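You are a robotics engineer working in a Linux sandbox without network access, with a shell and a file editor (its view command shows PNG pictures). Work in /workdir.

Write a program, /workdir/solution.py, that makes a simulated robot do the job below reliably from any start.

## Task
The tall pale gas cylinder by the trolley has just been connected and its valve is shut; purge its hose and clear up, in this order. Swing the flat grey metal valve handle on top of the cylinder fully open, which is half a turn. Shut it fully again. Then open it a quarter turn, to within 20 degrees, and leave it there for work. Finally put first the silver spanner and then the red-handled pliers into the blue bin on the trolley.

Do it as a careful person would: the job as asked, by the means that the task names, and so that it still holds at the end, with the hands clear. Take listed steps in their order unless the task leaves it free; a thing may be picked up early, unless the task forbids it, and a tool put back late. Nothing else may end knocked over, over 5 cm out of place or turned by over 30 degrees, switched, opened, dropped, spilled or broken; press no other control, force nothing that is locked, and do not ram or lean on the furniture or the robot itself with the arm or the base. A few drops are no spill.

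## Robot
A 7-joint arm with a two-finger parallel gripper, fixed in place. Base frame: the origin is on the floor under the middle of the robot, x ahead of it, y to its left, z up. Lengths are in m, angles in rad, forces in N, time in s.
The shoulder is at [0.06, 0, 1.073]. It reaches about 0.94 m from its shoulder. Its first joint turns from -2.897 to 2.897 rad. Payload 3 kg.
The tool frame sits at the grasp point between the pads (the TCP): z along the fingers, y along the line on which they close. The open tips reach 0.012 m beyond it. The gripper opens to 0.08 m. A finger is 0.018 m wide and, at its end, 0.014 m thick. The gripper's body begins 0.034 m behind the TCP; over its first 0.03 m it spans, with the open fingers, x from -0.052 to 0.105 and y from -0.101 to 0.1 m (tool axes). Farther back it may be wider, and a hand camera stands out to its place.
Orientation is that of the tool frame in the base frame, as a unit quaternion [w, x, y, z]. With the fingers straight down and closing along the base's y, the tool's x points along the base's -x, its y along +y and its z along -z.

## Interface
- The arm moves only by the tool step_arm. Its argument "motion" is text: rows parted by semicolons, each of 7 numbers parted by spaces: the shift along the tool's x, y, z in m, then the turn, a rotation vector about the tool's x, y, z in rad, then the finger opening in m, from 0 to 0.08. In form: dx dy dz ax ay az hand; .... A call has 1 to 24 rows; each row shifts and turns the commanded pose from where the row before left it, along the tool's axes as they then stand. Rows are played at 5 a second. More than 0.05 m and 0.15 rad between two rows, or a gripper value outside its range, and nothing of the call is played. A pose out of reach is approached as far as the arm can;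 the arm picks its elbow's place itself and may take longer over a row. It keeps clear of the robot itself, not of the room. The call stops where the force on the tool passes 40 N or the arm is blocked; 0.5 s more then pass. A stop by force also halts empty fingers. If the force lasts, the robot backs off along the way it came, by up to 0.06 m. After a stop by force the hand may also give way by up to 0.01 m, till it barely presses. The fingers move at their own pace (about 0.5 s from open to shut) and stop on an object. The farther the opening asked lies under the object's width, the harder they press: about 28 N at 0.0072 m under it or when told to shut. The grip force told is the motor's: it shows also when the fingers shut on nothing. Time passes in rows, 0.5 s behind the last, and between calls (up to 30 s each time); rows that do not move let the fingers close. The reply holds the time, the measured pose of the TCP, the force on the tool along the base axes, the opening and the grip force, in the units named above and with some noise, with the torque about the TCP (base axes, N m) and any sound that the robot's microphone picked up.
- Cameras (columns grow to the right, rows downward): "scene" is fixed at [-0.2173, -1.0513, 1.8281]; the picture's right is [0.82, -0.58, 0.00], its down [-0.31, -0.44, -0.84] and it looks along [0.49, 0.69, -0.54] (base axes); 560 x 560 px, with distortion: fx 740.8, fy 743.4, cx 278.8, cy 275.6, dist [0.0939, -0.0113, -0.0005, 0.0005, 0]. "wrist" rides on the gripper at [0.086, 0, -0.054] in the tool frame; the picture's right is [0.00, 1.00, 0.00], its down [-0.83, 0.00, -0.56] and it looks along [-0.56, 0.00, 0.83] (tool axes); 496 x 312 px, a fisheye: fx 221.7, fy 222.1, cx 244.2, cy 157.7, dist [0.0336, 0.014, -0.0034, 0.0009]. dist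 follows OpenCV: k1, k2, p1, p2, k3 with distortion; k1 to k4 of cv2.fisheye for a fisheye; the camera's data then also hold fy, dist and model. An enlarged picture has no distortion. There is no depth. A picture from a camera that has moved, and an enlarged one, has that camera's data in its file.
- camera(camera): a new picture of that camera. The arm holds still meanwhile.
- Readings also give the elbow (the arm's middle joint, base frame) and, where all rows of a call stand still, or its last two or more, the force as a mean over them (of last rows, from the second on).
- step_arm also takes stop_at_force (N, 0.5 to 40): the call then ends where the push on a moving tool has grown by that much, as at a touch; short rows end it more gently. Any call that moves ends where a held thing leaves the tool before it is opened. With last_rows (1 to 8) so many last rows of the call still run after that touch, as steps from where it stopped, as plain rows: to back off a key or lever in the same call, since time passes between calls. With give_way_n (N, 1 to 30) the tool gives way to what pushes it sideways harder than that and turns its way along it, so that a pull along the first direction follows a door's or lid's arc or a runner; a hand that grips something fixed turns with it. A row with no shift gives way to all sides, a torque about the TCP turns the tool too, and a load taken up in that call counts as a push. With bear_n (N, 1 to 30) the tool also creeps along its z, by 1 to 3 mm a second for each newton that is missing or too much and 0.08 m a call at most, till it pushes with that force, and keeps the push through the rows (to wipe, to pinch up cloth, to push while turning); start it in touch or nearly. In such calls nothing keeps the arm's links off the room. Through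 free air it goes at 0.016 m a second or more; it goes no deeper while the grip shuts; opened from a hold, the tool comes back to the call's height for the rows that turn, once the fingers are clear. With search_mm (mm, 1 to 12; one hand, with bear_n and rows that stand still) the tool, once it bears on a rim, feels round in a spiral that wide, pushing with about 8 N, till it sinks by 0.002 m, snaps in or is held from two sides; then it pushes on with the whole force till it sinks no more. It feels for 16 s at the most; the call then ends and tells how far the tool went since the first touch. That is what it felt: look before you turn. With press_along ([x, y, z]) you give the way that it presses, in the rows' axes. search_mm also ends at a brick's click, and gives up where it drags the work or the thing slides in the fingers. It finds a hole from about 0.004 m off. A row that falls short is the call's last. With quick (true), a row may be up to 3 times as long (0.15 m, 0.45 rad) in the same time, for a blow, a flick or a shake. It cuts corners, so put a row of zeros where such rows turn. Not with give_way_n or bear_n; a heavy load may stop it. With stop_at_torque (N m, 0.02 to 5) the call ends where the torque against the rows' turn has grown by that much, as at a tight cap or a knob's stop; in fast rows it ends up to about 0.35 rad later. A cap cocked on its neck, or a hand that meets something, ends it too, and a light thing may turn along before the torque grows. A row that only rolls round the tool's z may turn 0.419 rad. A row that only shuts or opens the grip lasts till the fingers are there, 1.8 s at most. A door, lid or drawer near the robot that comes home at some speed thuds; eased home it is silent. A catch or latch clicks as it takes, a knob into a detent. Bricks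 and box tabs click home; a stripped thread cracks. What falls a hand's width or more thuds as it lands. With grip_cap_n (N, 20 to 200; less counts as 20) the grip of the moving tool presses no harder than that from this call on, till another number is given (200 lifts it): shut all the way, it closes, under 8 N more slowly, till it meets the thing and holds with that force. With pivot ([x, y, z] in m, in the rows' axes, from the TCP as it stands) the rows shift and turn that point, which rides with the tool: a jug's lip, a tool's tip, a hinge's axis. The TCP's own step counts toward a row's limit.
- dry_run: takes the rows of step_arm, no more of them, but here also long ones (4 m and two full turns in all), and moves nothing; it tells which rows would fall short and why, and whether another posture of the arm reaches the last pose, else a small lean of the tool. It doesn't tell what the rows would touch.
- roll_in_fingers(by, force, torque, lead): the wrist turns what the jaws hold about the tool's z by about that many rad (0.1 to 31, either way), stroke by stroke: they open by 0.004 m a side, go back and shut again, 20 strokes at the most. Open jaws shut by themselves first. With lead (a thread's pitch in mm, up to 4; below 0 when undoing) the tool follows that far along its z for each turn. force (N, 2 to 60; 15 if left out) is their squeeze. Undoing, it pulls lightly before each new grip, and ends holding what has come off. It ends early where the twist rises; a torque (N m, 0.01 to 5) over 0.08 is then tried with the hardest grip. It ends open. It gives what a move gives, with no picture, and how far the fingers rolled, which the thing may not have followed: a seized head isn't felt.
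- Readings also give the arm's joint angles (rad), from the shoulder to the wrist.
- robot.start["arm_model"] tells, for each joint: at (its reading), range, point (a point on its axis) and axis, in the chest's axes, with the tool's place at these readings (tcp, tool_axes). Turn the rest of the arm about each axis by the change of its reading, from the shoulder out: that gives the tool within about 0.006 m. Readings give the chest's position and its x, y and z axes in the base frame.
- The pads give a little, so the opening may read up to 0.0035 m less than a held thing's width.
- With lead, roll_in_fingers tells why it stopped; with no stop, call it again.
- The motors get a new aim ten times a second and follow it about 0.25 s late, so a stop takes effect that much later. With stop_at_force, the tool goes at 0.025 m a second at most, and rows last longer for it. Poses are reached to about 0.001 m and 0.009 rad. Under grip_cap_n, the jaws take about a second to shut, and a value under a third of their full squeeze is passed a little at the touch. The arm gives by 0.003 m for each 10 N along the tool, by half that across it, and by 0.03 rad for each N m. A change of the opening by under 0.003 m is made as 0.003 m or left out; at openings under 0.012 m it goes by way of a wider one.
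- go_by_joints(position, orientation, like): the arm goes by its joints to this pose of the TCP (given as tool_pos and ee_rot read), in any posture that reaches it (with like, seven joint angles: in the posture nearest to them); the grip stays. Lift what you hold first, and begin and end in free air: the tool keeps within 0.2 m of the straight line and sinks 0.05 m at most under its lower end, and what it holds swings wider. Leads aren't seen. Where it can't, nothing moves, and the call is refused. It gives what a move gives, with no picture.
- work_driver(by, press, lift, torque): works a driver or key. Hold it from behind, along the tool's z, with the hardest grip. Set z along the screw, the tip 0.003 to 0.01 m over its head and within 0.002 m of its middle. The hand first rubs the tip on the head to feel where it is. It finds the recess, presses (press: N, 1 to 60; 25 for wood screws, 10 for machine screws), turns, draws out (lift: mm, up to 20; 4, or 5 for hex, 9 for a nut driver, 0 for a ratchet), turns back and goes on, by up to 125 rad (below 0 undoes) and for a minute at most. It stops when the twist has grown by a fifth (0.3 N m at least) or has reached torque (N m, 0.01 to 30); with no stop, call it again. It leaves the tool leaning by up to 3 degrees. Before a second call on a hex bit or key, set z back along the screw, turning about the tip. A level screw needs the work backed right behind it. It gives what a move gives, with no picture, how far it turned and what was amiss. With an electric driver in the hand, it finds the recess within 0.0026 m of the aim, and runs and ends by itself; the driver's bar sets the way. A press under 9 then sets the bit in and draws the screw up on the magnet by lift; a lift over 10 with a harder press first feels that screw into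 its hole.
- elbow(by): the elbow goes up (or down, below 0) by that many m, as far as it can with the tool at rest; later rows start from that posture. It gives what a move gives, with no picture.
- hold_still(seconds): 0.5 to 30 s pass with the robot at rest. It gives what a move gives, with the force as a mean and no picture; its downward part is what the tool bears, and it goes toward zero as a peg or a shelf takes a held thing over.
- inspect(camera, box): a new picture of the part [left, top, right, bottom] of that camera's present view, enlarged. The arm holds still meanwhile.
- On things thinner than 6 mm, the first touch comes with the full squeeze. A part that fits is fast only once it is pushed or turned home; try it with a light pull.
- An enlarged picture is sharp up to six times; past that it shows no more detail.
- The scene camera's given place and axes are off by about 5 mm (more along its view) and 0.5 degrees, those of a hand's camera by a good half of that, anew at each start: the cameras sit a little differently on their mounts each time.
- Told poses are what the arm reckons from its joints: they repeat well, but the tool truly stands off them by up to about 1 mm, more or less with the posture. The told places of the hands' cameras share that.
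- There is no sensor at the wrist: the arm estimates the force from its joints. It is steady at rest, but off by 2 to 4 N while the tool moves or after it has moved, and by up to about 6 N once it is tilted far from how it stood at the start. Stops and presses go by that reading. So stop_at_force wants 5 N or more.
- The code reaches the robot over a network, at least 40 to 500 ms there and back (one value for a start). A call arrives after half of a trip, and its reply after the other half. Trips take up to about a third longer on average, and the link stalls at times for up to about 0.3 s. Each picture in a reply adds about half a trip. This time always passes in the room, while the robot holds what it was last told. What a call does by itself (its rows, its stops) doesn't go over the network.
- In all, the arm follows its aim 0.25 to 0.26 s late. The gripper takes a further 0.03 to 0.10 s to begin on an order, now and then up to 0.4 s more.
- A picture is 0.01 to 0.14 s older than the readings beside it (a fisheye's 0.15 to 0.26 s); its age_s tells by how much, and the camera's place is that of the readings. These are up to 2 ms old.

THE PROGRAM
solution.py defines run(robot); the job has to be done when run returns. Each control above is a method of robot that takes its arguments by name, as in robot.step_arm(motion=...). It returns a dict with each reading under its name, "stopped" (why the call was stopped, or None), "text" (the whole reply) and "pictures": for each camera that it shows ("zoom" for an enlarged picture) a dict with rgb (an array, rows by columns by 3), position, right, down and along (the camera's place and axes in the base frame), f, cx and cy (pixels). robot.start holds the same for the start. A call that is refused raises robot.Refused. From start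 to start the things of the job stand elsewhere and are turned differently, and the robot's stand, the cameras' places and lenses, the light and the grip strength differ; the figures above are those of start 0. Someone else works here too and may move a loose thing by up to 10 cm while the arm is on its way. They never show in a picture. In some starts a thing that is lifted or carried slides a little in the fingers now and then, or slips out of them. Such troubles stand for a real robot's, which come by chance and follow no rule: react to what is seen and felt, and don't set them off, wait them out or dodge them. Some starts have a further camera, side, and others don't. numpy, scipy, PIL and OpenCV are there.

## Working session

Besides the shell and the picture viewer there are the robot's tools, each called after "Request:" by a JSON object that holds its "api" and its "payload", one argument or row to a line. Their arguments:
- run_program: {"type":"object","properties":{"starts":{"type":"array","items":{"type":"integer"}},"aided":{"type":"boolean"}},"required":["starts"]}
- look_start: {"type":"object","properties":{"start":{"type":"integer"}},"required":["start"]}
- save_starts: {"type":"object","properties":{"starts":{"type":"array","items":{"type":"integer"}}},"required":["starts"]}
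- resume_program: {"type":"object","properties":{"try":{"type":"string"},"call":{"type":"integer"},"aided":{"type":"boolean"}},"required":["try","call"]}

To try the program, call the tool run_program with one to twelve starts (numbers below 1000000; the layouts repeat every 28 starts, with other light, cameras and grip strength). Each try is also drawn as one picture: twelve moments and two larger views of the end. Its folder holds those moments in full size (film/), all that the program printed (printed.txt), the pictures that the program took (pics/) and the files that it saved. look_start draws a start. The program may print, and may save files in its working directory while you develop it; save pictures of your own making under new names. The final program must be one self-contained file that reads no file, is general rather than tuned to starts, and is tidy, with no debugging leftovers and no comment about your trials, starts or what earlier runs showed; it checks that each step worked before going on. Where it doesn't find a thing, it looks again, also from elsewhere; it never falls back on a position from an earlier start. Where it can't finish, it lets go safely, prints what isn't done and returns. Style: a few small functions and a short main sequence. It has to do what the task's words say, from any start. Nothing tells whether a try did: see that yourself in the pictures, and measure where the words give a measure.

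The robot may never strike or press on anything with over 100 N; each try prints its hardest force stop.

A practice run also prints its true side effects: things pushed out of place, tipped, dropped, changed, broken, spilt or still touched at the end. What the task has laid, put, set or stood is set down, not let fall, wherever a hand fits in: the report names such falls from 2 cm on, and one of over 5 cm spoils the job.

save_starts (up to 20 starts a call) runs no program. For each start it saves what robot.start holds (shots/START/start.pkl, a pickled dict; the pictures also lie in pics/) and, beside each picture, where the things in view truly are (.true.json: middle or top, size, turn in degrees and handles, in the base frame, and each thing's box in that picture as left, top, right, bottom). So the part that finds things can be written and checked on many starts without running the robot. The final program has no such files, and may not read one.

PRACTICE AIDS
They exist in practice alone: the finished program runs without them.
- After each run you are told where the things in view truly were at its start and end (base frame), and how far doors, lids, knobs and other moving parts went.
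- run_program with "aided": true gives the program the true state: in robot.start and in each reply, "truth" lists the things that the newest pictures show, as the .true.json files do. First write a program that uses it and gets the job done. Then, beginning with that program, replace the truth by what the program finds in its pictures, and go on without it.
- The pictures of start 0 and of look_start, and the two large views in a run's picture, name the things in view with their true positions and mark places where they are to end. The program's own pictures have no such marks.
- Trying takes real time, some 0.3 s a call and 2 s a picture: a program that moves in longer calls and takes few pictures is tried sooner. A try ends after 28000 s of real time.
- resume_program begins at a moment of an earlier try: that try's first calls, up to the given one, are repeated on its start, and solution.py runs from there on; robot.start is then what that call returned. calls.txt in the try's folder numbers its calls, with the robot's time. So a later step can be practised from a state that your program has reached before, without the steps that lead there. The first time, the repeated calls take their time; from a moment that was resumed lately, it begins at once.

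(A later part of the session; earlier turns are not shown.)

```bash
cd /workdir; cat src/1_head.py src/2_*.py
```

```text
"""Purge the gas cylinder's hose, then put the spanner and the pliers into the blue bin.

The valve wheel is too far off for a grip from above, so the hand takes it from the side and
turns it in short strokes, reading its angle from the spokes. The hand is wider than the bin,
so each tool is held near one end and propped inside it, foot on the floor and head against
the opposite wall, which leaves it no height to fall.
"""
from collections import namedtuple
from itertools import product

import cv2
import numpy as np
from scipy.ndimage import map_coordinates
from scipy.optimize import minimize
from scipy.spatial.transform import Rotation

UP = np.array([0.0, 0.0, 1.0])
SQUARE = np.array([(-1, -1, -1), (1, -1, -1), (1, 1, -1), (-1, 1, -1)])
DEG = np.pi / 180
OPEN = 0.08
WRIST_RADIUS = 0.055
BEARING_LIMITS = -125 * DEG, 82 * DEG    # farther left, the raised hand meets the stand's mast

WHEEL_HEIGHT = 1.391
WHEEL_RING, WHEEL_TUBE, WHEEL_SPOKE = 0.0308, 0.005, 0.0032
STROKE, NUDGE = 30 * DEG, 6 * DEG
TROLLEY_HEIGHT = 0.849
TROLLEY_HALF = np.array([0.283, 0.375])
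BIN_HALF = np.array([0.075, 0.1175, 0.0625])
BIN_WALL, BIN_FRONT_HEIGHT = 0.003, 0.07
PROP_SLOPE = 45 * DEG
CARRY_HEIGHT, TURNING_HEIGHT = 0.19, 0.27
JAW_PLAY = 0.022
ATTEMPTS = 18
REGRASP_COST, SLIDE_COST = 0.6, 1.1
CLUTTER_HALF = np.array([0.034, 0.034, 0.034])

Pose = namedtuple("Pose", "at axes")
Box = namedtuple("Box", "at axes half")

# The robot's own column, its mast and the mast's head.
STAND = [Box(np.array(at), np.eye(3), np.array(half)) for at, half in (
    ((0.06, 0, 0.67), (0.09, 0.09, 0.5)), ((-0.174, 0.164, 1.15), (0.05, 0.05, 0.42)),
    ((-0.135, 0.165, 1.565), (0.085, 0.1, 0.06)))]


class Failed(Exception):
    """A step of the job can't be finished."""


def require(condition, complaint):
    if not condition:
        raise Failed(complaint)


# ---------------------------------------------------------------- geometry

def turn(axis, angle):
    x, y, z = axis
    cross = np.array([[0, -z, y], [z, 0, -x], [-y, x, 0]])
    return np.eye(3) + np.sin(angle) * cross + (1 - np.cos(angle)) * cross @ cross


def to_base(frame, points):
    return np.asarray(points) @ frame.axes.T + frame.at


def to_frame(frame, points):
    return (np.asarray(points) - frame.at) @ frame.axes


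def compose(frame, pose):
    return Pose(to_base(frame, pose.at), frame.axes @ pose.axes)


def inverted(pose):
    return Pose(-pose.at @ pose.axes, pose.axes.T)


def rotation_vector(matrix):
    return Rotation.from_matrix(matrix).as_rotvec()


def hand_axes(camera_side, pitch):
    """Fingers down with the camera toward a heading, then the fingers swung out toward it."""
    return turn(UP, camera_side) @ turn((0, 1, 0), -pitch) @ np.diag([1.0, -1.0, -1.0])


def facing(bearing):
    """A posture drawn in close, with the hand's camera looking out along the bearing."""
    return np.array([bearing, -0.29, 0, 0.6, 0, 1.7, -np.pi])


def overlooking(bearing):
    """A posture drawn in close, with the hand's camera looking down along the bearing."""
    return np.array([bearing, -0.29, 0, 1.04, 0, 2.39, 0])


def shifted(pose, by):
    return Pose(pose.at + by, pose.axes)


def close(pose, other, distance):
    """Whether two poses agree within a distance; a radian of turn counts as 0.1 m."""
    spin = rotation_vector(pose.axes.T @ other.axes)
    return np.linalg.norm([*(pose.at - other.at), *(0.1 * spin)]) < distance


def wrapped(angle, period=2 * np.pi):
    return (angle + period / 2) % period - period / 2


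def heading(vector):
    return np.arctan2(vector[1], vector[0])


def grid(low, high, spacing=0.02):
    """Points that fill a box."""
    return np.array(list(product(*(np.linspace(a, b, int(abs(b - a) / spacing) + 2)
                                   for a, b in zip(low, high)))))


def clearance(points, boxes, radius=0.0):
    """The least distance from balls round the points to the boxes; below 0 where they cut."""
    least = np.inf
    for box in boxes:
        beyond = np.abs(to_frame(box, points)) - box.half
        distance = np.linalg.norm(beyond.clip(min=0), axis=1) + beyond.max(axis=1).clip(max=0)
        least = min(least, (distance - radius).min())
    return least


# ---------------------------------------------------------------- outlines
# An outline is two rows of complex numbers: points in a plane and the normals there.

def line(*corners, spacing=0.002):
    parts = []
    for a, b in zip(corners, corners[1:]):
        points = np.linspace(a, b, int(abs(b - a) / spacing) + 1, endpoint=False)
        parts.append([points, np.full(len(points), 1j * (b - a) / abs(b - a))])
    return np.hstack(parts)


def arc(centre, radius, start, end):
    normals = np.exp(1j * np.arange(start * DEG, end * DEG, 0.001 / radius))
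    return np.array([centre + radius * normals, normals])


def mirrored(*parts):
    half = np.hstack(parts)
    return np.hstack([half, half.conj()])


def trolley_outline():
    corner = complex(*TROLLEY_HALF)
    return mirrored(line(corner.real, corner, -corner.conjugate(), -corner.real, spacing=0.01))


def fingers_outline(width):
    """The fingers' sides that face the hand's camera, pointing along the real axis."""
    back = 10.8 + 1j, 10.8 + 15.2j, -4.5 + 15.2j, -21.5 + 27.5j, -29 + 27.5j
    front = 10 + 10.2j, -5 + 10j, -5.5 + 8.7j, -21 + 19.2j
    return mirrored(*(line(*(np.array(millimetres) / 1000 + 0.5j * width), spacing=0.0005)
                      for millimetres in (back, front)))


def spanner_outline():
    shank = line(-0.068 + 0.0063j, -0.02 + 0.0058j, 0.035 + 0.0064j, 0.058 + 0.0088j)
    ring = arc(-0.0768, 0.0102, 0, 180), arc(-0.0768, 0.0069, 0, 180)
    mouth = line(0.085 - 0.002j, 0.072 - 0.005j, 0.067 + 0.0005j, 0.069 + 0.008j, 0.082 + 0.011j,
                 spacing=0.001)
    return np.hstack([mirrored(shank, *ring), arc(0.0725 + 0.002j, 0.0147, 50, 340), mouth])


def pliers_outline(gape):
    pivot, swing = np.array([[0.051], [0]]), np.exp(0.5j * gape)
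    handle = np.hstack([line(-0.084 + 0.015j, -0.045 + 0.015j, -0.01 + 0.01j, 0.014 + 0.0065j),
                        arc(-0.083 + 0.021j, 0.006, 90, 270),
                        line(-0.084 + 0.027j, -0.045 + 0.028j, -0.01 + 0.0255j, 0.014 + 0.0235j,
                             0.036 + 0.011j)])
    jaw = line(0.04 + 0.0125j, 0.075 + 0.0125j, 0.09 + 0.006j, 0.09)
    return mirrored((handle - pivot) / swing + pivot, (jaw - pivot) * swing + pivot)


def bar_edges(middle, radius, slant):
    """Both edges of a round bar as a slanting view casts them on the bar's own plane."""
    points, normals = middle
    reach = radius * np.hypot(1, (normals * np.conj(slant)).real) * normals
    return np.hstack([[points + reach, normals], [points - reach, normals]])


def ring_outline(slant):
    return bar_edges(arc(0, WHEEL_RING, 0, 360), WHEEL_TUBE, slant)


def spokes_outline():
    middles = [line(0.010 * way, 0.024 * way, spacing=0.001) for way in (1, 1j, -1, -1j)]
    return bar_edges(np.hstack(middles), WHEEL_SPOKE, 0)


# Looks are a tool's outlines, each with the width that spread handles add to a side. A hold is
# a place along the tool, from its middle, and the tool's width there; the first one, where its
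# sides are parallel, serves for the bin. The fingertips shut at the hover's height over the
# trolley. Slots are the tool's places along the bin, the best one first.
Tool = namedtuple("Tool", "name red half looks holds jaws hover slots")
SPANNER = Tool("spanner", red=False, half=np.array([0.087, 0.015, 0.004]),
               looks=[(spanner_outline(), 0.0), (spanner_outline().conj(), 0.0)],
               holds=[(-0.046, 0.012), (-0.023, 0.012), (0.0, 0.0125), (0.024, 0.0135)],
               jaws=(0.055, 0.016), hover=0.0005, slots=[0.068, -0.075])
PLIERS = Tool("pliers", red=True, half=np.array([0.088, 0.028, 0.008]),
              looks=[(pliers_outline(gape), 0.07 * gape) for gape in np.arange(0, 41, 4) * DEG],
              holds=[(-0.055, 0.0546), (-0.036, 0.0544), (-0.006, 0.0505), (0.006, 0.0485)],
              jaws=(0.078, 0.034), hover=0.0025, slots=[-0.018, 0.04])


# ---------------------------------------------------------------- pictures

def project(picture, points):
    """The pixels at which points of the base frame appear."""
    offset = np.asarray(points) - picture["position"]
    x, y, z = (offset @ np.asarray(picture[axis]) for axis in ("right", "down", "along"))
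    k = picture.get("dist", np.zeros(4))
    aside = np.hypot(x, y) + 1e-9
    if picture.get("model") == "fisheye":
        r = np.arctan2(aside, z).clip(max=1.5)
        r = r * (1 + k[0] * r**2 + k[1] * r**4 + k[2] * r**6 + k[3] * r**8)
    else:
        r = aside / np.maximum(z, 1e-3)
        r = r * (1 + k[0] * r.clip(max=2)**2 + k[1] * r.clip(max=2)**4)
    return np.stack([picture["cx"] + picture["f"] * r * x / aside,
                     picture["cy"] + picture.get("fy", picture["f"]) * r * y / aside], axis=-1)


def grown(mask, pixels):
    disc = cv2.getStructuringElement(cv2.MORPH_ELLIPSE, (2 * int(pixels) + 1,) * 2)
    return cv2.dilate(mask.astype(np.uint8), disc) > 0


def climb(score, start, steps):
    """The nearest maximum of a function, as (value, arguments)."""
    simplex = np.vstack([np.zeros(len(steps)), np.eye(len(steps))])
    best = minimize(lambda x: -score(*(start + x * steps)), simplex[0], method="Nelder-Mead",
                    options={"initial_simplex": simplex, "xatol": 0.02, "fatol": 1e-4})
    return -best.fun, start + best.x * steps


class Plan:
    """A picture redrawn to scale on a plane. Spots on it are complex numbers, in metres."""

    def __init__(self, picture, centre, reach, step, axes=np.eye(3)):
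        self.frame, self.step = Pose(np.asarray(centre, float), axes), step
        self.middle = int(reach / step)
        self.eye = to_frame(self.frame, picture["position"])
        x, y = np.meshgrid(*[np.arange(-self.middle, self.middle + 1) * step] * 2)
        self.spots = x + 1j * y
        self.points = to_base(self.frame, np.dstack([x, y, 0 * x]))
        pixels = project(picture, self.points).astype(np.float32)
        clear = picture.get("clear", np.ones(picture["rgb"].shape[:2], np.uint8))
        self.seen = cv2.remap(clear, pixels, None, cv2.INTER_NEAREST) > 0
        self.rgb = cv2.remap(picture["rgb"].astype(np.float32), pixels, None, cv2.INTER_LINEAR)
        red, green, blue = cv2.blur(self.rgb, (3, 3)).transpose(2, 0, 1) + 5
        self.tint = np.log(2 * blue / (red + green))
        grey = self.tint[self.seen & (np.abs(self.tint) < 0.25)]
        self.blue = self.seen & (self.tint > 0.17 + (np.median(grey) if grey.size else 0))
        self.red = red > 1.7 * np.maximum(green, blue)
        self.edges = self._edges() * ~grown(~self.seen, 4)

    def _edges(self):
        """Edge strength from 0 to 1, with twice the edge normal's angle as its phase."""
        smooth = cv2.GaussianBlur(np.log(self.rgb + 20), (0, 0), 1.0)
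        down, right = np.gradient(smooth, axis=(0, 1))
        doubled = ((right + 1j * down) ** 2).mean(axis=2)
        return doubled / (np.abs(doubled) + 0.03 * np.sqrt(np.abs(doubled)) + 1e-4)

    def covered(self, faces):
        """The part of the plan that the camera sees in line with these flat faces."""
        rays = to_frame(self.frame, faces) - self.eye
        hits = self.eye - rays * self.eye[2] / np.minimum(rays[..., 2:], -1e-2)
        mask = np.zeros(self.spots.shape, np.uint8)
        for corners in np.round(16 * (hits[..., :2] / self.step + self.middle)).astype(np.int32):
            cv2.fillConvexPoly(mask, corners, 1, shift=4)
        return mask > 0

    def within(self, box, margin=0.0):
        return (np.abs(to_frame(box, self.points)) < box.half + margin)[..., :2].all(axis=2)

    def slant(self, spot):
        return (spot - complex(*self.eye[:2])) / self.eye[2]

    def pose(self, spot, angle):
        return compose(self.frame, Pose([spot.real, spot.imag, 0], turn(UP, angle)))

    def score(self, outline, spot, angle):
        points, normals = outline * np.exp(1j * angle)
        cells = (spot + points) / self.step + self.middle * (1 + 1j)
        edges = map_coordinates(self.edges, [cells.imag, cells.real], order=1)
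        return (edges * normals.conj() ** 2).real.mean()

    def score_map(self, outline, angle):
        points, normals = outline * np.exp(1j * angle)
        half = int(np.abs(points).max() / self.step) + 1
        cells = np.round(points / self.step) + half * (1 + 1j)
        stencil = np.zeros((2 * half + 1, 2 * half + 1, 1), np.complex64)
        np.add.at(stencil, (cells.imag.astype(int), cells.real.astype(int), 0), normals ** 2)
        edges = np.pad(self.edges, half).astype(np.complex64)[..., None]
        return cv2.matchTemplate(edges.view(np.float32), stencil.view(np.float32),
                                 cv2.TM_CCORR) / len(points)

    def match(self, outline, angles, where=True):
        """The best fit of an outline with its middle in the given region, as (score, pose)."""
        peaks = []
        for angle in angles:
            scores = self.score_map(outline, angle) * where
            spot = self.spots.flat[scores.argmax()]
            peaks.append((scores.max(), spot.real, spot.imag, angle))
        fits = [climb(lambda x, y, angle: self.score(outline, x + 1j * y, angle),
                      peak[1:], [self.step, self.step, DEG]) for peak in sorted(peaks)[-6:]]
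        score, (x, y, angle) = max(fits, key=lambda fit: fit[0])
        return score, self.pose(x + 1j * y, angle)

    def match_sized(self, outline, sizes, where=True):
        """The best fit of an unturned outline of uncertain size, as (score, spot, size)."""
        fits = []
        for size in sizes:
            spot = self.spots.flat[(self.score_map(outline * [[size], [1]], 0) * where).argmax()]
            fits.append(climb(lambda x, y, size: self.score(outline * [[size], [1]], x + 1j * y, 0),
                              [spot.real, spot.imag, size], [self.step, self.step, 0.015]))
        score, (x, y, size) = max(fits, key=lambda fit: fit[0])
        return score, x + 1j * y, size


# ---------------------------------------------------------------- things in pictures

def fit_camera(picture, hand, width):
    """Where the hand's camera truly is, judged by how it sees the fingers, as (score, point)."""
    sides = compose(hand, Pose([0.009, 0, 0], np.array([[0, 0, 1], [0, -1, 0], [1, 0, 0]])))
    plan = Plan(picture, sides.at, 0.085, 0.0005, sides.axes)
    score, spot, size = plan.match_sized(fingers_outline(width), np.linspace(0.88, 1.12, 9),
                                         np.abs(plan.spots) < 0.018)
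    return score, to_base(sides, (plan.eye - [spot.real, spot.imag, 0]) / size)


def wheel_candidates(picture, centre, count=3):
    plan = Plan(picture, centre, 0.4, 0.0025)
    scores = plan.score_map(ring_outline(plan.slant(0)), 0)
    for _ in range(count):
        spot = plan.spots.flat[scores.argmax()]
        scores[np.abs(plan.spots - spot) < 0.03] = 0
        yield plan.pose(spot, 0).at


def fit_wheel(picture, near):
    """The wheel close to a point and level with it, as (score, centre)."""
    plan = Plan(picture, near, 0.075, 0.0008)
    score, spot, _ = plan.match_sized(ring_outline(plan.slant(0)), [1.0])
    return score, plan.pose(spot, 0).at


def fit_spokes(picture, centre):
    """The direction of the wheel's spokes seen from above, as (score, angle)."""
    plan = Plan(picture, centre, 0.045, 0.0005)
    hub = np.abs(plan.spots) < 0.012
    score, pose = plan.match(spokes_outline(), np.arange(0, 90, 3) * DEG, hub)
    return score, heading(pose.axes[:, 0])


def bin_faces():
    """The bin's floor and walls in its own frame; the low front wall is toward -y."""
    floor = BIN_HALF * SQUARE
    heights = BIN_FRONT_HEIGHT, *[2 * BIN_HALF[2]] * 3
    return np.array([floor] + [[a, b, b + height * UP, a + height * UP]
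                               for a, b, height in zip(floor, np.roll(floor, -1, axis=0), heights)])


def fit_bin(picture, near, reach, known_angle=None):
    """The blue bin within reach of a point, as (score, box); a known pose wins in doubt."""
    plan = Plan(picture, [*near[:2], TROLLEY_HEIGHT + BIN_HALF[2]], reach + 0.2, 0.005)
    bulk = cv2.blur(plan.blue * 1.0, (31, 31)) - cv2.blur(plan.blue * 1.0, (91, 91))
    spot = plan.spots.flat[np.where(np.abs(plan.spots) < reach, bulk, -1).argmax()]
    plan, faces = Plan(picture, plan.pose(spot, 0).at, 0.24, 0.0015), bin_faces()
    telling = plan.blue | (plan.seen & ~grown(plan.red, 2))

    def agreement(x, y, angle):
        covered = plan.covered(to_base(plan.pose(x + 1j * y, angle), faces)) & telling
        score = np.count_nonzero(covered & plan.blue) / (np.count_nonzero(covered | plan.blue) + 1)
        if known_angle is None:
            return score
        return score - 0.6 * abs(spot + x + 1j * y) - 0.15 * abs(wrapped(angle - known_angle))

    fits = [climb(agreement, [0, 0, angle * DEG], [0.02, 0.02, 0.2]) for angle in range(0, 360, 30)]
    score, (x, y, angle) = max(fits, key=lambda fit: fit[0])
    return score, Box(*plan.pose(x + 1j * y, angle), BIN_HALF)


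def fit_trolley(picture, bin_box):
    """The trolley's top under the bin, as (score, box)."""
    plan = Plan(picture, [*bin_box.at[:2], TROLLEY_HEIGHT], 0.85, 0.005)
    score, pose = plan.match(trolley_outline(), np.arange(0, 180, 1.5) * DEG,
                             np.abs(plan.spots) < 0.38)
    return score, Box(pose.at - 0.1 * UP, pose.axes, np.append(TROLLEY_HALF, 0.1))


def fit_tool(plan, tool, where):
    """The tool lying in the plan's plane in any of its looks, as (score, box)."""
    if tool.red:
        where = where & grown(plan.red, 0.025 / plan.step)
    else:
        plan.edges *= ~grown(plan.red, 0.004 / plan.step)
    rough = plan.match(tool.looks[0][0], np.arange(0, 360, 4) * DEG, where)[1]
    ends = heading(rough.axes[:, 0]) + np.array([-2, 0, 2, 178, 180, 182]) * DEG

    def fit(outline, spread):
        half_gape = spread / 0.14
        score, pose = plan.match(outline, np.unique([ends - half_gape, ends + half_gape]), where)
        return score, Box(*pose, tool.half + [0, spread, 0])
    return max((fit(*look) for look in tool.looks), key=lambda pair: pair[0])


def shows_in_bin(picture, bin_box, tool):
    """Whether the bin's inside has red in it or, for a bright tool, small pale patches."""
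    plan, faces = Plan(picture, bin_box.at, 0.22, 0.001), to_base(bin_box, bin_faces())
    mouth = plan.covered(faces[:1] + 2 * BIN_HALF[2] * UP) & ~plan.covered(faces[1:2])
    inside = ~grown(~(mouth & plan.covered(faces) & plan.seen), 8)
    if tool.red:
        return np.count_nonzero(inside & plan.red) > 200
    paler = cv2.morphologyEx(plan.tint, cv2.MORPH_BLACKHAT, np.ones((21, 21)))
    return np.count_nonzero(inside & (paler > np.maximum(0.3, plan.tint + 0.1))) > 15


def find_clutter(picture, top, bin_box):
    """Boxes round the bulky things beside the bin: dark like shadows, but with sharp edges."""
    plan = Plan(picture, [*top.at[:2], TROLLEY_HEIGHT + 0.01], 0.5, 0.004)
    free = plan.covered(to_base(top, [-SQUARE * (top.half - [0.02, 0.02, 0])]))
    free &= plan.seen & ~grown(plan.covered(to_base(bin_box, bin_faces())), 2)
    light = plan.rgb.mean(axis=2)
    dark = free & (plan.blue | (light < 0.62 * np.median(light[free])))
    bulky = cv2.blur(1.0 * dark, (9, 9)) > 0.7
    sharp = cv2.blur(free * np.abs(plan.edges), (15, 15)) > 0.45
    middles = cv2.connectedComponentsWithStats(grown(bulky & sharp, 3).astype(np.uint8))[3][1:]
    return [Box(plan.points[round(row), round(column)] + (CLUTTER_HALF[2] - 0.01) * UP,
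                top.axes, CLUTTER_HALF) for column, row in middles]
```

```bash
cd /workdir; cat src/3_arm.py src/4_valve.py src/7_main.py; cat dev/t6.py dev/dbg.py
```

```text
# ---------------------------------------------------------------- the arm

class Chain:
    """The arm's kinematics, from the model that the robot gives."""

    def __init__(self, start):
        model = start["arm_model"]
        chest = Pose(np.array(start["chest position"]), np.array(start["chest axes"]).T)
        self.zero, (self.low, self.high) = np.array(model["at"]), np.array(model["range"]).T
        self.points = to_base(chest, model["point"])
        self.axes = [chest.axes @ axis / np.linalg.norm(axis) for axis in model["axis"]]
        self.tool = Pose(to_base(chest, model["tcp"]), chest.axes @ np.array(model["tool_axes"]).T)
        self.shoulder = self.points[1]

    def bearing(self, point):
        return heading(point - self.shoulder)

    def forward(self, joints):
        """The tool's pose, a point on each joint and each joint's axis."""
        link, points, axes = Pose(np.zeros(3), np.eye(3)), [], []
        for point, axis, angle in zip(self.points, self.axes, joints - self.zero):
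            points.append(to_base(link, point))
            axes.append(link.axes @ axis)
            swing = turn(axes[-1], angle)
            link = Pose(points[-1] + swing @ (link.at - points[-1]), swing @ link.axes)
        return compose(link, self.tool), np.array(points), np.array(axes)

    def inverse(self, pose, joints):
        """The joint angles closest to the given ones that reach the pose, or None."""
        joints = np.clip(joints, self.low, self.high)
        for _ in range(30):
            tool, points, axes = self.forward(joints)
            error = np.append(pose.at - tool.at, 0.3 * rotation_vector(pose.axes @ tool.axes.T))
            if np.linalg.norm(error) < 3e-4:
                return joints
            rates = np.hstack([np.cross(axes, tool.at - points), 0.3 * axes])
            for _ in range(2):
                step = rates @ np.linalg.solve(rates.T @ rates + 1e-4 * np.eye(6), error)
                rates[np.where(step > 0, joints >= self.high, joints <= self.low)] = 0
            joints = np.clip(joints + step * min(1, 0.3 / np.abs(step).max()), self.low, self.high)
        return None

    def from_above(self, pose):
        """Joint angles with the elbow up for a pose whose fingers point down, or None."""
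        bearing, middle = self.bearing(pose.at), (self.low[6] + self.high[6]) / 2
        roll = middle + wrapped(bearing - heading(-pose.axes[:, 0]) - middle)
        return self.inverse(pose, [bearing, 0.2, 0, 1.9, 0, 1.05, roll])


def hand_points(opening):
    """Points that fill the hand with its camera, and the fingers, in the tool frame."""
    finger = grid((-0.009, opening / 2, -0.03), (0.009, opening / 2 + 0.016, 0.012))
    return np.vstack([grid((-0.02, -0.101, -0.11), (0.02, 0.101, -0.034)),
                      grid((-0.052, -0.017, -0.084), (-0.029, 0.017, -0.047)),
                      grid((0.02, -0.012, -0.085), (0.108, 0.012, -0.052)),
                      finger, finger * [1, -1, 1]])


def without_hand(picture, hand, width, shut):
    """The picture with a mask of what the palm, the fingers and a held tool's end leave clear."""
    palm = grid((-0.02, -0.1, -0.06), (0.02, 0.1, -0.033))
    finger = np.vstack([grid((-0.01, 0, 0), (0.01, 0.015, 0.013)),
                        grid((-0.011, 0, -0.034), (0.011, 0.028, -0.02))]) + [0, width / 2, 0]
    held = [grid((-0.14, -0.012, -0.004), (0.04, 0.012, 0.008))] if shut else []
    clear = np.ones(picture["rgb"].shape[:2], np.uint8)
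    for part in [palm, finger, finger * [1, -1, 1]] + held:
        pixels = project(picture, to_base(hand, part)).clip(-20000, 20000).astype(np.int32)
        cv2.fillConvexPoly(clear, cv2.convexHull(pixels), 0)
    return {**picture, "clear": clear}


class Arm:
    """The robot's controls in terms of poses. Moves tell whether they ran to their end."""

    def __init__(self, robot):
        self.robot, self.chain, self.opening = robot, Chain(robot.start), OPEN
        self._read(robot.start)
        self.first_pose, self.first_picture = self.pose, robot.start["pictures"]["wrist"]
        score, eye = fit_camera(self.first_picture, self.pose, self.width)
        self.eye = to_frame(self.pose, eye if score > 0.35 else self.first_picture["position"])

    def _read(self, reply):
        axes = Rotation.from_quat(np.roll(reply["ee_rot"], -1)).as_matrix()
        self.pose = Pose(np.array(reply["tool_pos"]), axes)
        self.joints, self.width = np.array(reply["joint angles"]), reply["grip_width"]
        return not reply.get("stopped")

    def _play(self, rows, **options):
        texts = [" ".join(f"{value:.5f}" for value in (*row, self.opening)) for row in rows]
        return all(self._read(self.robot.step_arm(motion="; ".join(texts[i:i + 24]), **options))
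                   for i in range(0, len(texts), 24))

    def move(self, *poses, step=0.025, **options):
        rows, here = [], self.pose
        for pose in poses:
            shift, spin = pose.at - here.at, rotation_vector(here.axes.T @ pose.axes)
            count = int(max(np.linalg.norm(shift), 0.3 * np.linalg.norm(spin)) / step) + 1
            for i in range(count):
                axes = here.axes @ Rotation.from_rotvec(spin * i / count).as_matrix()
                rows.append(np.append(shift @ axes, spin) / count)
            here = pose
        return self._play(rows, **options)

    def edge(self, pose):
        """Go slowly to a pose and stop if something is in the way."""
        return self.move(pose, step=0.005, stop_at_force=11)

    def touch(self, pose):
        """Creep toward a pose and stop at the first contact."""
        return self.move(pose, step=0.0015, stop_at_force=7)

    def ease_off(self, gap):
        """Lift the hand by hairs until there is that gap to what it rested on."""
        level = self.pose.at[2] + gap
        for _ in range(8):
            self.move(shifted(self.pose, max(0.0006, level - self.pose.at[2]) * UP))
            if self.pose.at[2] > level - 0.0003:
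                return

    def grip(self, opening, **options):
        """Set the fingers, again if a jolt halts them."""
        self.opening = min(opening, OPEN)
        return any(self._play(np.zeros((5, 6)), **options) for _ in range(3))

    def go(self, joints, halvings=1):
        """Take up a posture, in two halves if the robot refuses the whole way."""
        pose = self.chain.forward(joints)[0]
        quaternion = np.roll(Rotation.from_matrix(pose.axes).as_quat(), 1)
        try:
            return self._read(self.robot.go_by_joints(
                position=pose.at.tolist(), orientation=quaternion.tolist(), like=joints.tolist()))
        except self.robot.Refused:
            halves = (self.joints + joints) / 2, joints
            return halvings > 0 and all(self.go(half, halvings - 1) for half in halves)

    def look_wide(self):
        self._read(self.robot.hold_still(seconds=0.5))
        picture = self.robot.camera(camera="wrist")["pictures"]["wrist"]
        return {**picture, "position": to_base(self.pose, self.eye)}

    def look(self, point, radius):
        """The hand camera's enlarged picture of a level disc round a point."""
        rim = [point + radius * turn(UP, angle)[:, 0] for angle in np.arange(12) * 30 * DEG]
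        pixels = project(self.first_picture, to_base(self.first_pose, to_frame(self.pose, rim)))
        size = np.array(self.first_picture["rgb"].shape[1::-1])
        low = np.clip(pixels.min(axis=0), 0, size - 40)
        box = np.append(low, np.clip(pixels.max(axis=0), low + 40, size)).astype(int)
        self._read(self.robot.hold_still(seconds=0.5))
        picture = self.robot.inspect(camera="wrist", box=box.tolist())["pictures"]["zoom"]
        picture = {**picture, "position": to_base(self.pose, self.eye)}
        return without_hand(picture, self.pose, self.width, shut=not self.opening)


# ---------------------------------------------------------------- the valve

def find_wheel(arm, bearing):
    """Look round from the given bearing for the valve's wheel and return its centre."""
    for aside in (-80, -120, -40, 0, 40, 80, 120):
        toward = np.clip(bearing + aside * DEG, *BEARING_LIMITS)
        if arm.go(facing(toward)):
            ahead = arm.chain.shoulder + 0.7 * turn(UP, toward)[:, 0]
            ahead[2] = WHEEL_HEIGHT
            for near in wheel_candidates(arm.look(ahead, 0.4), ahead):
                score, centre = fit_wheel(arm.look(near, 0.11), near)
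                if score > 0.35:
                    return centre
    raise Failed("the valve's wheel is nowhere to be seen")


class Valve:
    """The wheel, gripped across its rim from the side.

    Its centre is kept both as seen and as felt. Its angle counts from shut, anticlockwise.
    """

    def __init__(self, arm, centre):
        self.arm, self.seen, self.centre, self.angle, self.spokes = arm, centre, centre, 0.0, None
        self.bearing = arm.chain.bearing(centre)
        self.tilt = min(np.arange(5, 46, 5) * DEG, key=self._effort)
        require(self._effort(self.tilt) < np.inf, "the valve is out of reach")

    def _grip_pose(self, swing=0.0, back=0.0, tilt=None):
        axes = hand_axes(self.bearing + swing, np.pi / 2 - (tilt or self.tilt))
        palm_gap = WHEEL_RING * np.cos(tilt or self.tilt) - 0.024
        return Pose(self.centre - (palm_gap + back) * axes[:, 2], axes)

    def _posture(self, back=0.0, tilt=None):
        stretched = [self.bearing, 0.5, 0, 1.2, 0, 0.3, -np.pi]
        return self.arm.chain.inverse(self._grip_pose(0, back, tilt), stretched)

    def _effort(self, tilt):
        """How far the joints have to go for a generous half stroke with the hand so tilted."""
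        middle = self._posture(tilt=tilt)
        if middle is None:
            return np.inf
        end = self.arm.chain.inverse(self._grip_pose(0.6 * STROKE, -0.003, tilt), middle)
        return np.inf if end is None else np.linalg.norm(end - middle)

    def _read_spokes(self):
        """The spokes' direction, looked at from farther back if it isn't plain from here."""
        arm, here = self.arm, self.arm.pose
        for back in (0.0, 0.03, 0.06):
            if back:
                arm.move(shifted(here, -back * here.axes[:, 2]))
            score, spokes = fit_spokes(arm.look(self.seen, 0.055), self.seen)
            if back:
                arm.edge(here)
            if score > 0.35:
                return spokes
        raise Failed("the wheel's spokes can't be made out")

    def _straddle(self):
        """Bring the open fingers round the rim, a little to either side if one lands on it."""
        arm, (_, sideways, forward) = self.arm, self._grip_pose().axes.T
        for aside in (0.0, 0.005, -0.005, 0.01, -0.01):
            self.centre = self.seen + aside * sideways
            arm.move(self._grip_pose(back=0.05))
            if arm.move(self._grip_pose(), step=0.002, stop_at_force=12):
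                return
            short = (self._grip_pose().at - arm.pose.at) @ forward
            if short < 0.006:
                self.centre = self.centre - (short + 0.003) * forward
                return
            arm.move(self._grip_pose(back=0.05))
        raise Failed("the fingers don't get round the wheel")

    def approach(self):
        arm, ready = self.arm, self._posture(back=0.16)
        require(ready is not None and arm.go(ready), "the arm finds no way to the valve")
        for back in (0.13, 0.06):
            arm.move(self._grip_pose(back=back))
            score, centre = fit_wheel(arm.look(self.seen, 0.07), self.seen)
            if score > 0.3:
                self.seen = self.centre = centre
        self.spokes = self._read_spokes()
        self._straddle()

    def leave(self):
        self.arm.move(self._grip_pose())
        self.arm.move(self._grip_pose(back=0.16))
        self.arm.go(facing(self.bearing))

    def stroke(self, by):
        """Grip, swing the hand round the stem and let go. Returns how far the wheel followed."""
        arm = self.arm
        arm.move(self._grip_pose(-by / 2))
        before = arm.pose
        arm.grip(0.0, give_way_n=5)
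        self.centre = self.centre + to_frame(before, arm.pose.at)[1] * before.axes[:, 1]
        if abs(arm.width - 2 * (WHEEL_RING + WHEEL_TUBE)) < 0.007:
            arm.move(self._grip_pose(by / 2), step=0.015)
        arm.grip(OPEN)
        spokes = self._read_spokes()
        followed = by / 2 + wrapped(spokes - self.spokes - by / 2, np.pi / 2)
        self.angle, self.spokes = self.angle + followed, spokes
        return followed

    def turn_to(self, angle):
        for _ in range(12):
            left = angle - self.angle
            if abs(left) < 4 * DEG:
                return
            self.stroke(left / np.ceil(abs(left) / STROKE))
        raise Failed(f"the valve stays {self.angle / DEG:.0f} degrees open")

    def turn_to_stop(self, angle):
        """Turn nearly to the given end, then nudge on until the wheel no longer follows."""
        way = np.sign(angle - self.angle)
        self.turn_to(angle - way * NUDGE)
        in_vain = 0
        for _ in range(10):
            nudge = way * (NUDGE + np.clip(way * (angle - self.angle), 0, NUDGE) / 2)
            in_vain = in_vain + 1 if way * self.stroke(nudge) < DEG else 0
            if abs(self.angle - angle) < 2.5 * DEG * min(in_vain, 4):
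                return
        raise Failed(f"the valve has no stop at {self.angle / DEG:.0f} degrees")


def purge_hose(arm, bench):
    valve = Valve(arm, find_wheel(arm, bench.bearing))
    valve.approach()
    valve.turn_to_stop(np.pi)
    valve.turn_to_stop(0.0)
    valve.turn_to(np.pi / 2)
    valve.leave()


# ---------------------------------------------------------------- the job

def let_go(arm):
    """Set down what the hand carries, open it and draw it back."""
    if not arm.opening and arm.pose.at[2] < WHEEL_HEIGHT - 0.1:
        arm.edge(shifted(arm.pose, (TROLLEY_HEIGHT + 0.02 - arm.pose.at[2]) * UP))
    arm.grip(arm.width + 0.014)
    arm.edge(shifted(arm.pose, -0.1 * arm.pose.axes[:, 2]))


def run(robot):
    arm = Arm(robot)
    left = ["purging the hose", "putting the spanner away", "putting the pliers away"]
    try:
        bench = Bench(arm)
        purge_hose(arm, bench)
        left.pop(0)
        stow(bench, SPANNER, others=[PLIERS])
        left.pop(0)
        stow(bench, PLIERS, others=[])
        arm.go(overlooking(bench.bearing))
    except (Failed, robot.Refused) as reason:
        print(f"Not done: {', '.join(left)} ({reason}).")
        let_go(arm)
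@debug
def run(robot):
    arm = Arm(robot); bench = Bench(arm)
    try: purge_hose(arm, bench)
    except Failed as e: print('Not done', e)


np.set_printoptions(precision=3, suppress=True, linewidth=200)
def logged(owner, name, fmt):
    f = owner[name] if isinstance(owner, dict) else getattr(owner, name)
    def g(*a, **k):
        r = f(*a, **k); t = fmt(r, *a)
        if t is not None: print(name, t)
        return r
    if isinstance(owner, dict): owner[name] = g
    else: setattr(owner, name, g)
import sys, io, pickle
TRUTH = {}
class Spy:
    def __init__(s, r): s.r = r; s.n = 0; s.start = r.start; s.Refused = r.Refused; s.log = []
    def __getattr__(s, k):
        def f(**kw):
            s.n += 1
            try: r = getattr(s.r, k)(**kw)
            except s.r.Refused as e:
                print('!REFUSED', s.n, k, e); raise
            for t in r.get('truth', []): TRUTH[t['name']] = t
            s.log.append((s.n, k, {a: b for a, b in r.items() if a != 'pictures'}))
            if r.get('stopped'): print('stop' + '!' * ('as much as was' not in r['stopped']), s.n, str(r['stopped'])[:70], r['tool_pos'], r['wrist_force'])
            extra = {a: b for a, b in r.items() if 'sound' in a or 'heard' in a}
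            if extra: print('!', s.n, extra)
            return r
        return f
def tr(name):
    t = TRUTH.get(name)
    return '' if not t else 'true %s y%s t%s %s' % (t['centre'], t['yaw'], t['tilt'], t['foot_top_z'])
def ps(p): return '%s y%.0f' % (p.at, heading(p.axes[:, 0]) / DEG)
def gs(g): return '(%.3f %.0f %.0f)' % (g.hand.at[0], heading(g.hand.axes[:, 0]) / DEG, np.arcsin(g.hand.axes[2, 0]) / DEG)
logged(globals(), 'fit_tool', lambda r, plan, tool, *a: '#%d %s %.2f %s h%.3f %s' % (SPY.n, tool.name, r[0], ps(r[1]), r[1].half[1], tr(tool.name)))
logged(globals(), 'fit_bin', lambda r, *a: '#%d %.2f %s %s' % (SPY.n, r[0], ps(r[1]), tr('parts bin')))
logged(globals(), 'find_clutter', lambda r, *a: [b.at for b in r])
logged(globals(), 'pick_up', lambda r, b, t, g: '! #%d %s %s %s w%.4f' % (SPY.n, t.name, gs(g), r, b.arm.width))
logged(globals(), 'lower_into_bin', lambda r, b, t, g, p: '! #%d %s %s z%.3f w%.4f' % (SPY.n, tuple(p), r, b.arm.pose.at[2], b.arm.width))
logged(globals(), 'lay_down', lambda r, b, t, g: '! #%d %s w%.4f' % (SPY.n, ps(b.arm.pose), b.arm.width))
logged(globals(), 'slide_free', lambda r, b, t, g: '! #%d %s %s' % (SPY.n, t.name, gs(g)))
logged(globals(), 'squeeze_shut', lambda r, b, t, g: '! #%d %s w%.4f' % (SPY.n, gs(g), b.arm.width))
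logged(Bench, 'shun', lambda r, b, p: '! #%d at %s' % (SPY.n, b.arm.pose.at))
logged(globals(), 'shows_in_bin', lambda r, *a: '! #%d %s' % (SPY.n, r))
logged(globals(), 'fit_wheel', lambda r, *a: '%.2f %s' % r)
logged(globals(), 'fit_spokes', lambda r, *a: '%.2f' % r[0])
logged(Valve, 'stroke', lambda r, v, by: '#%d %.0f %.1f %.1f' % (SPY.n, by/DEG, r/DEG, v.angle/DEG))
logged(globals(), 'purge_hose', lambda r, *a: '! #%d' % SPY.n)
logged(Bench, 'inspect', lambda r, b, t: None if r else '! #%d miss %s' % (SPY.n, t.name))
_grip = Arm.grip
def grip(self, opening, **k):
    if self.opening == 0 and self.pose.at[2] < 1.2 and TRUTH:
        self.robot.camera(camera='wrist')
        t = max((TRUTH[n] for n in ('spanner', 'pliers') if n in TRUTH), key=lambda t: -np.linalg.norm(t['centre'] - self.pose.at))
        print('inhand #%d w%.4f z%.3f tilt %s rel %s foot %s' % (SPY.n, self.width, self.pose.at[2], t['tilt'], to_frame(self.pose, t['centre']), t['foot_top_z']))
    return _grip(self, opening, **k)
Arm.grip = grip
def debug(body):
    def run(robot):
        global SPY
        SPY = Spy(robot); out = sys.stdout; sys.stdout = buf = io.StringIO()
        try: body(SPY)
        except Exception:
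            import traceback; print('!CRASH', traceback.format_exc()[-400:].replace('\n', ' '))
        finally:
            sys.stdout = out; open('log.txt', 'w').write(buf.getvalue()); pickle.dump(SPY.log, open('log.pkl', 'wb'))
            print('; '.join(l for l in buf.getvalue().split('\n') if '!' in l or 'Not done' in l))
    return run
def resumed(robot):
    robot.start['pictures'] = robot.camera(camera='wrist')['pictures']
    arm = Arm(robot); arm.opening = 0.0 if robot.start['grasp_force'] > 5 else arm.width
    return arm
def state(arm, label, name='spanner'):
    arm.robot.camera(camera='wrist'); t = TRUTH[name]
    print('!', label, 'w%.4f z%.4f tilt %s rel %s f%s' % (arm.width, arm.pose.at[2], t['tilt'], to_frame(arm.pose, t['centre']), SPY.log[-2][2].get('grasp_force')), '\n')
logged(globals(), 'fit_camera', lambda r, p, *a: '%.2f %s' % (r[0], r[1] - p['position']))
```

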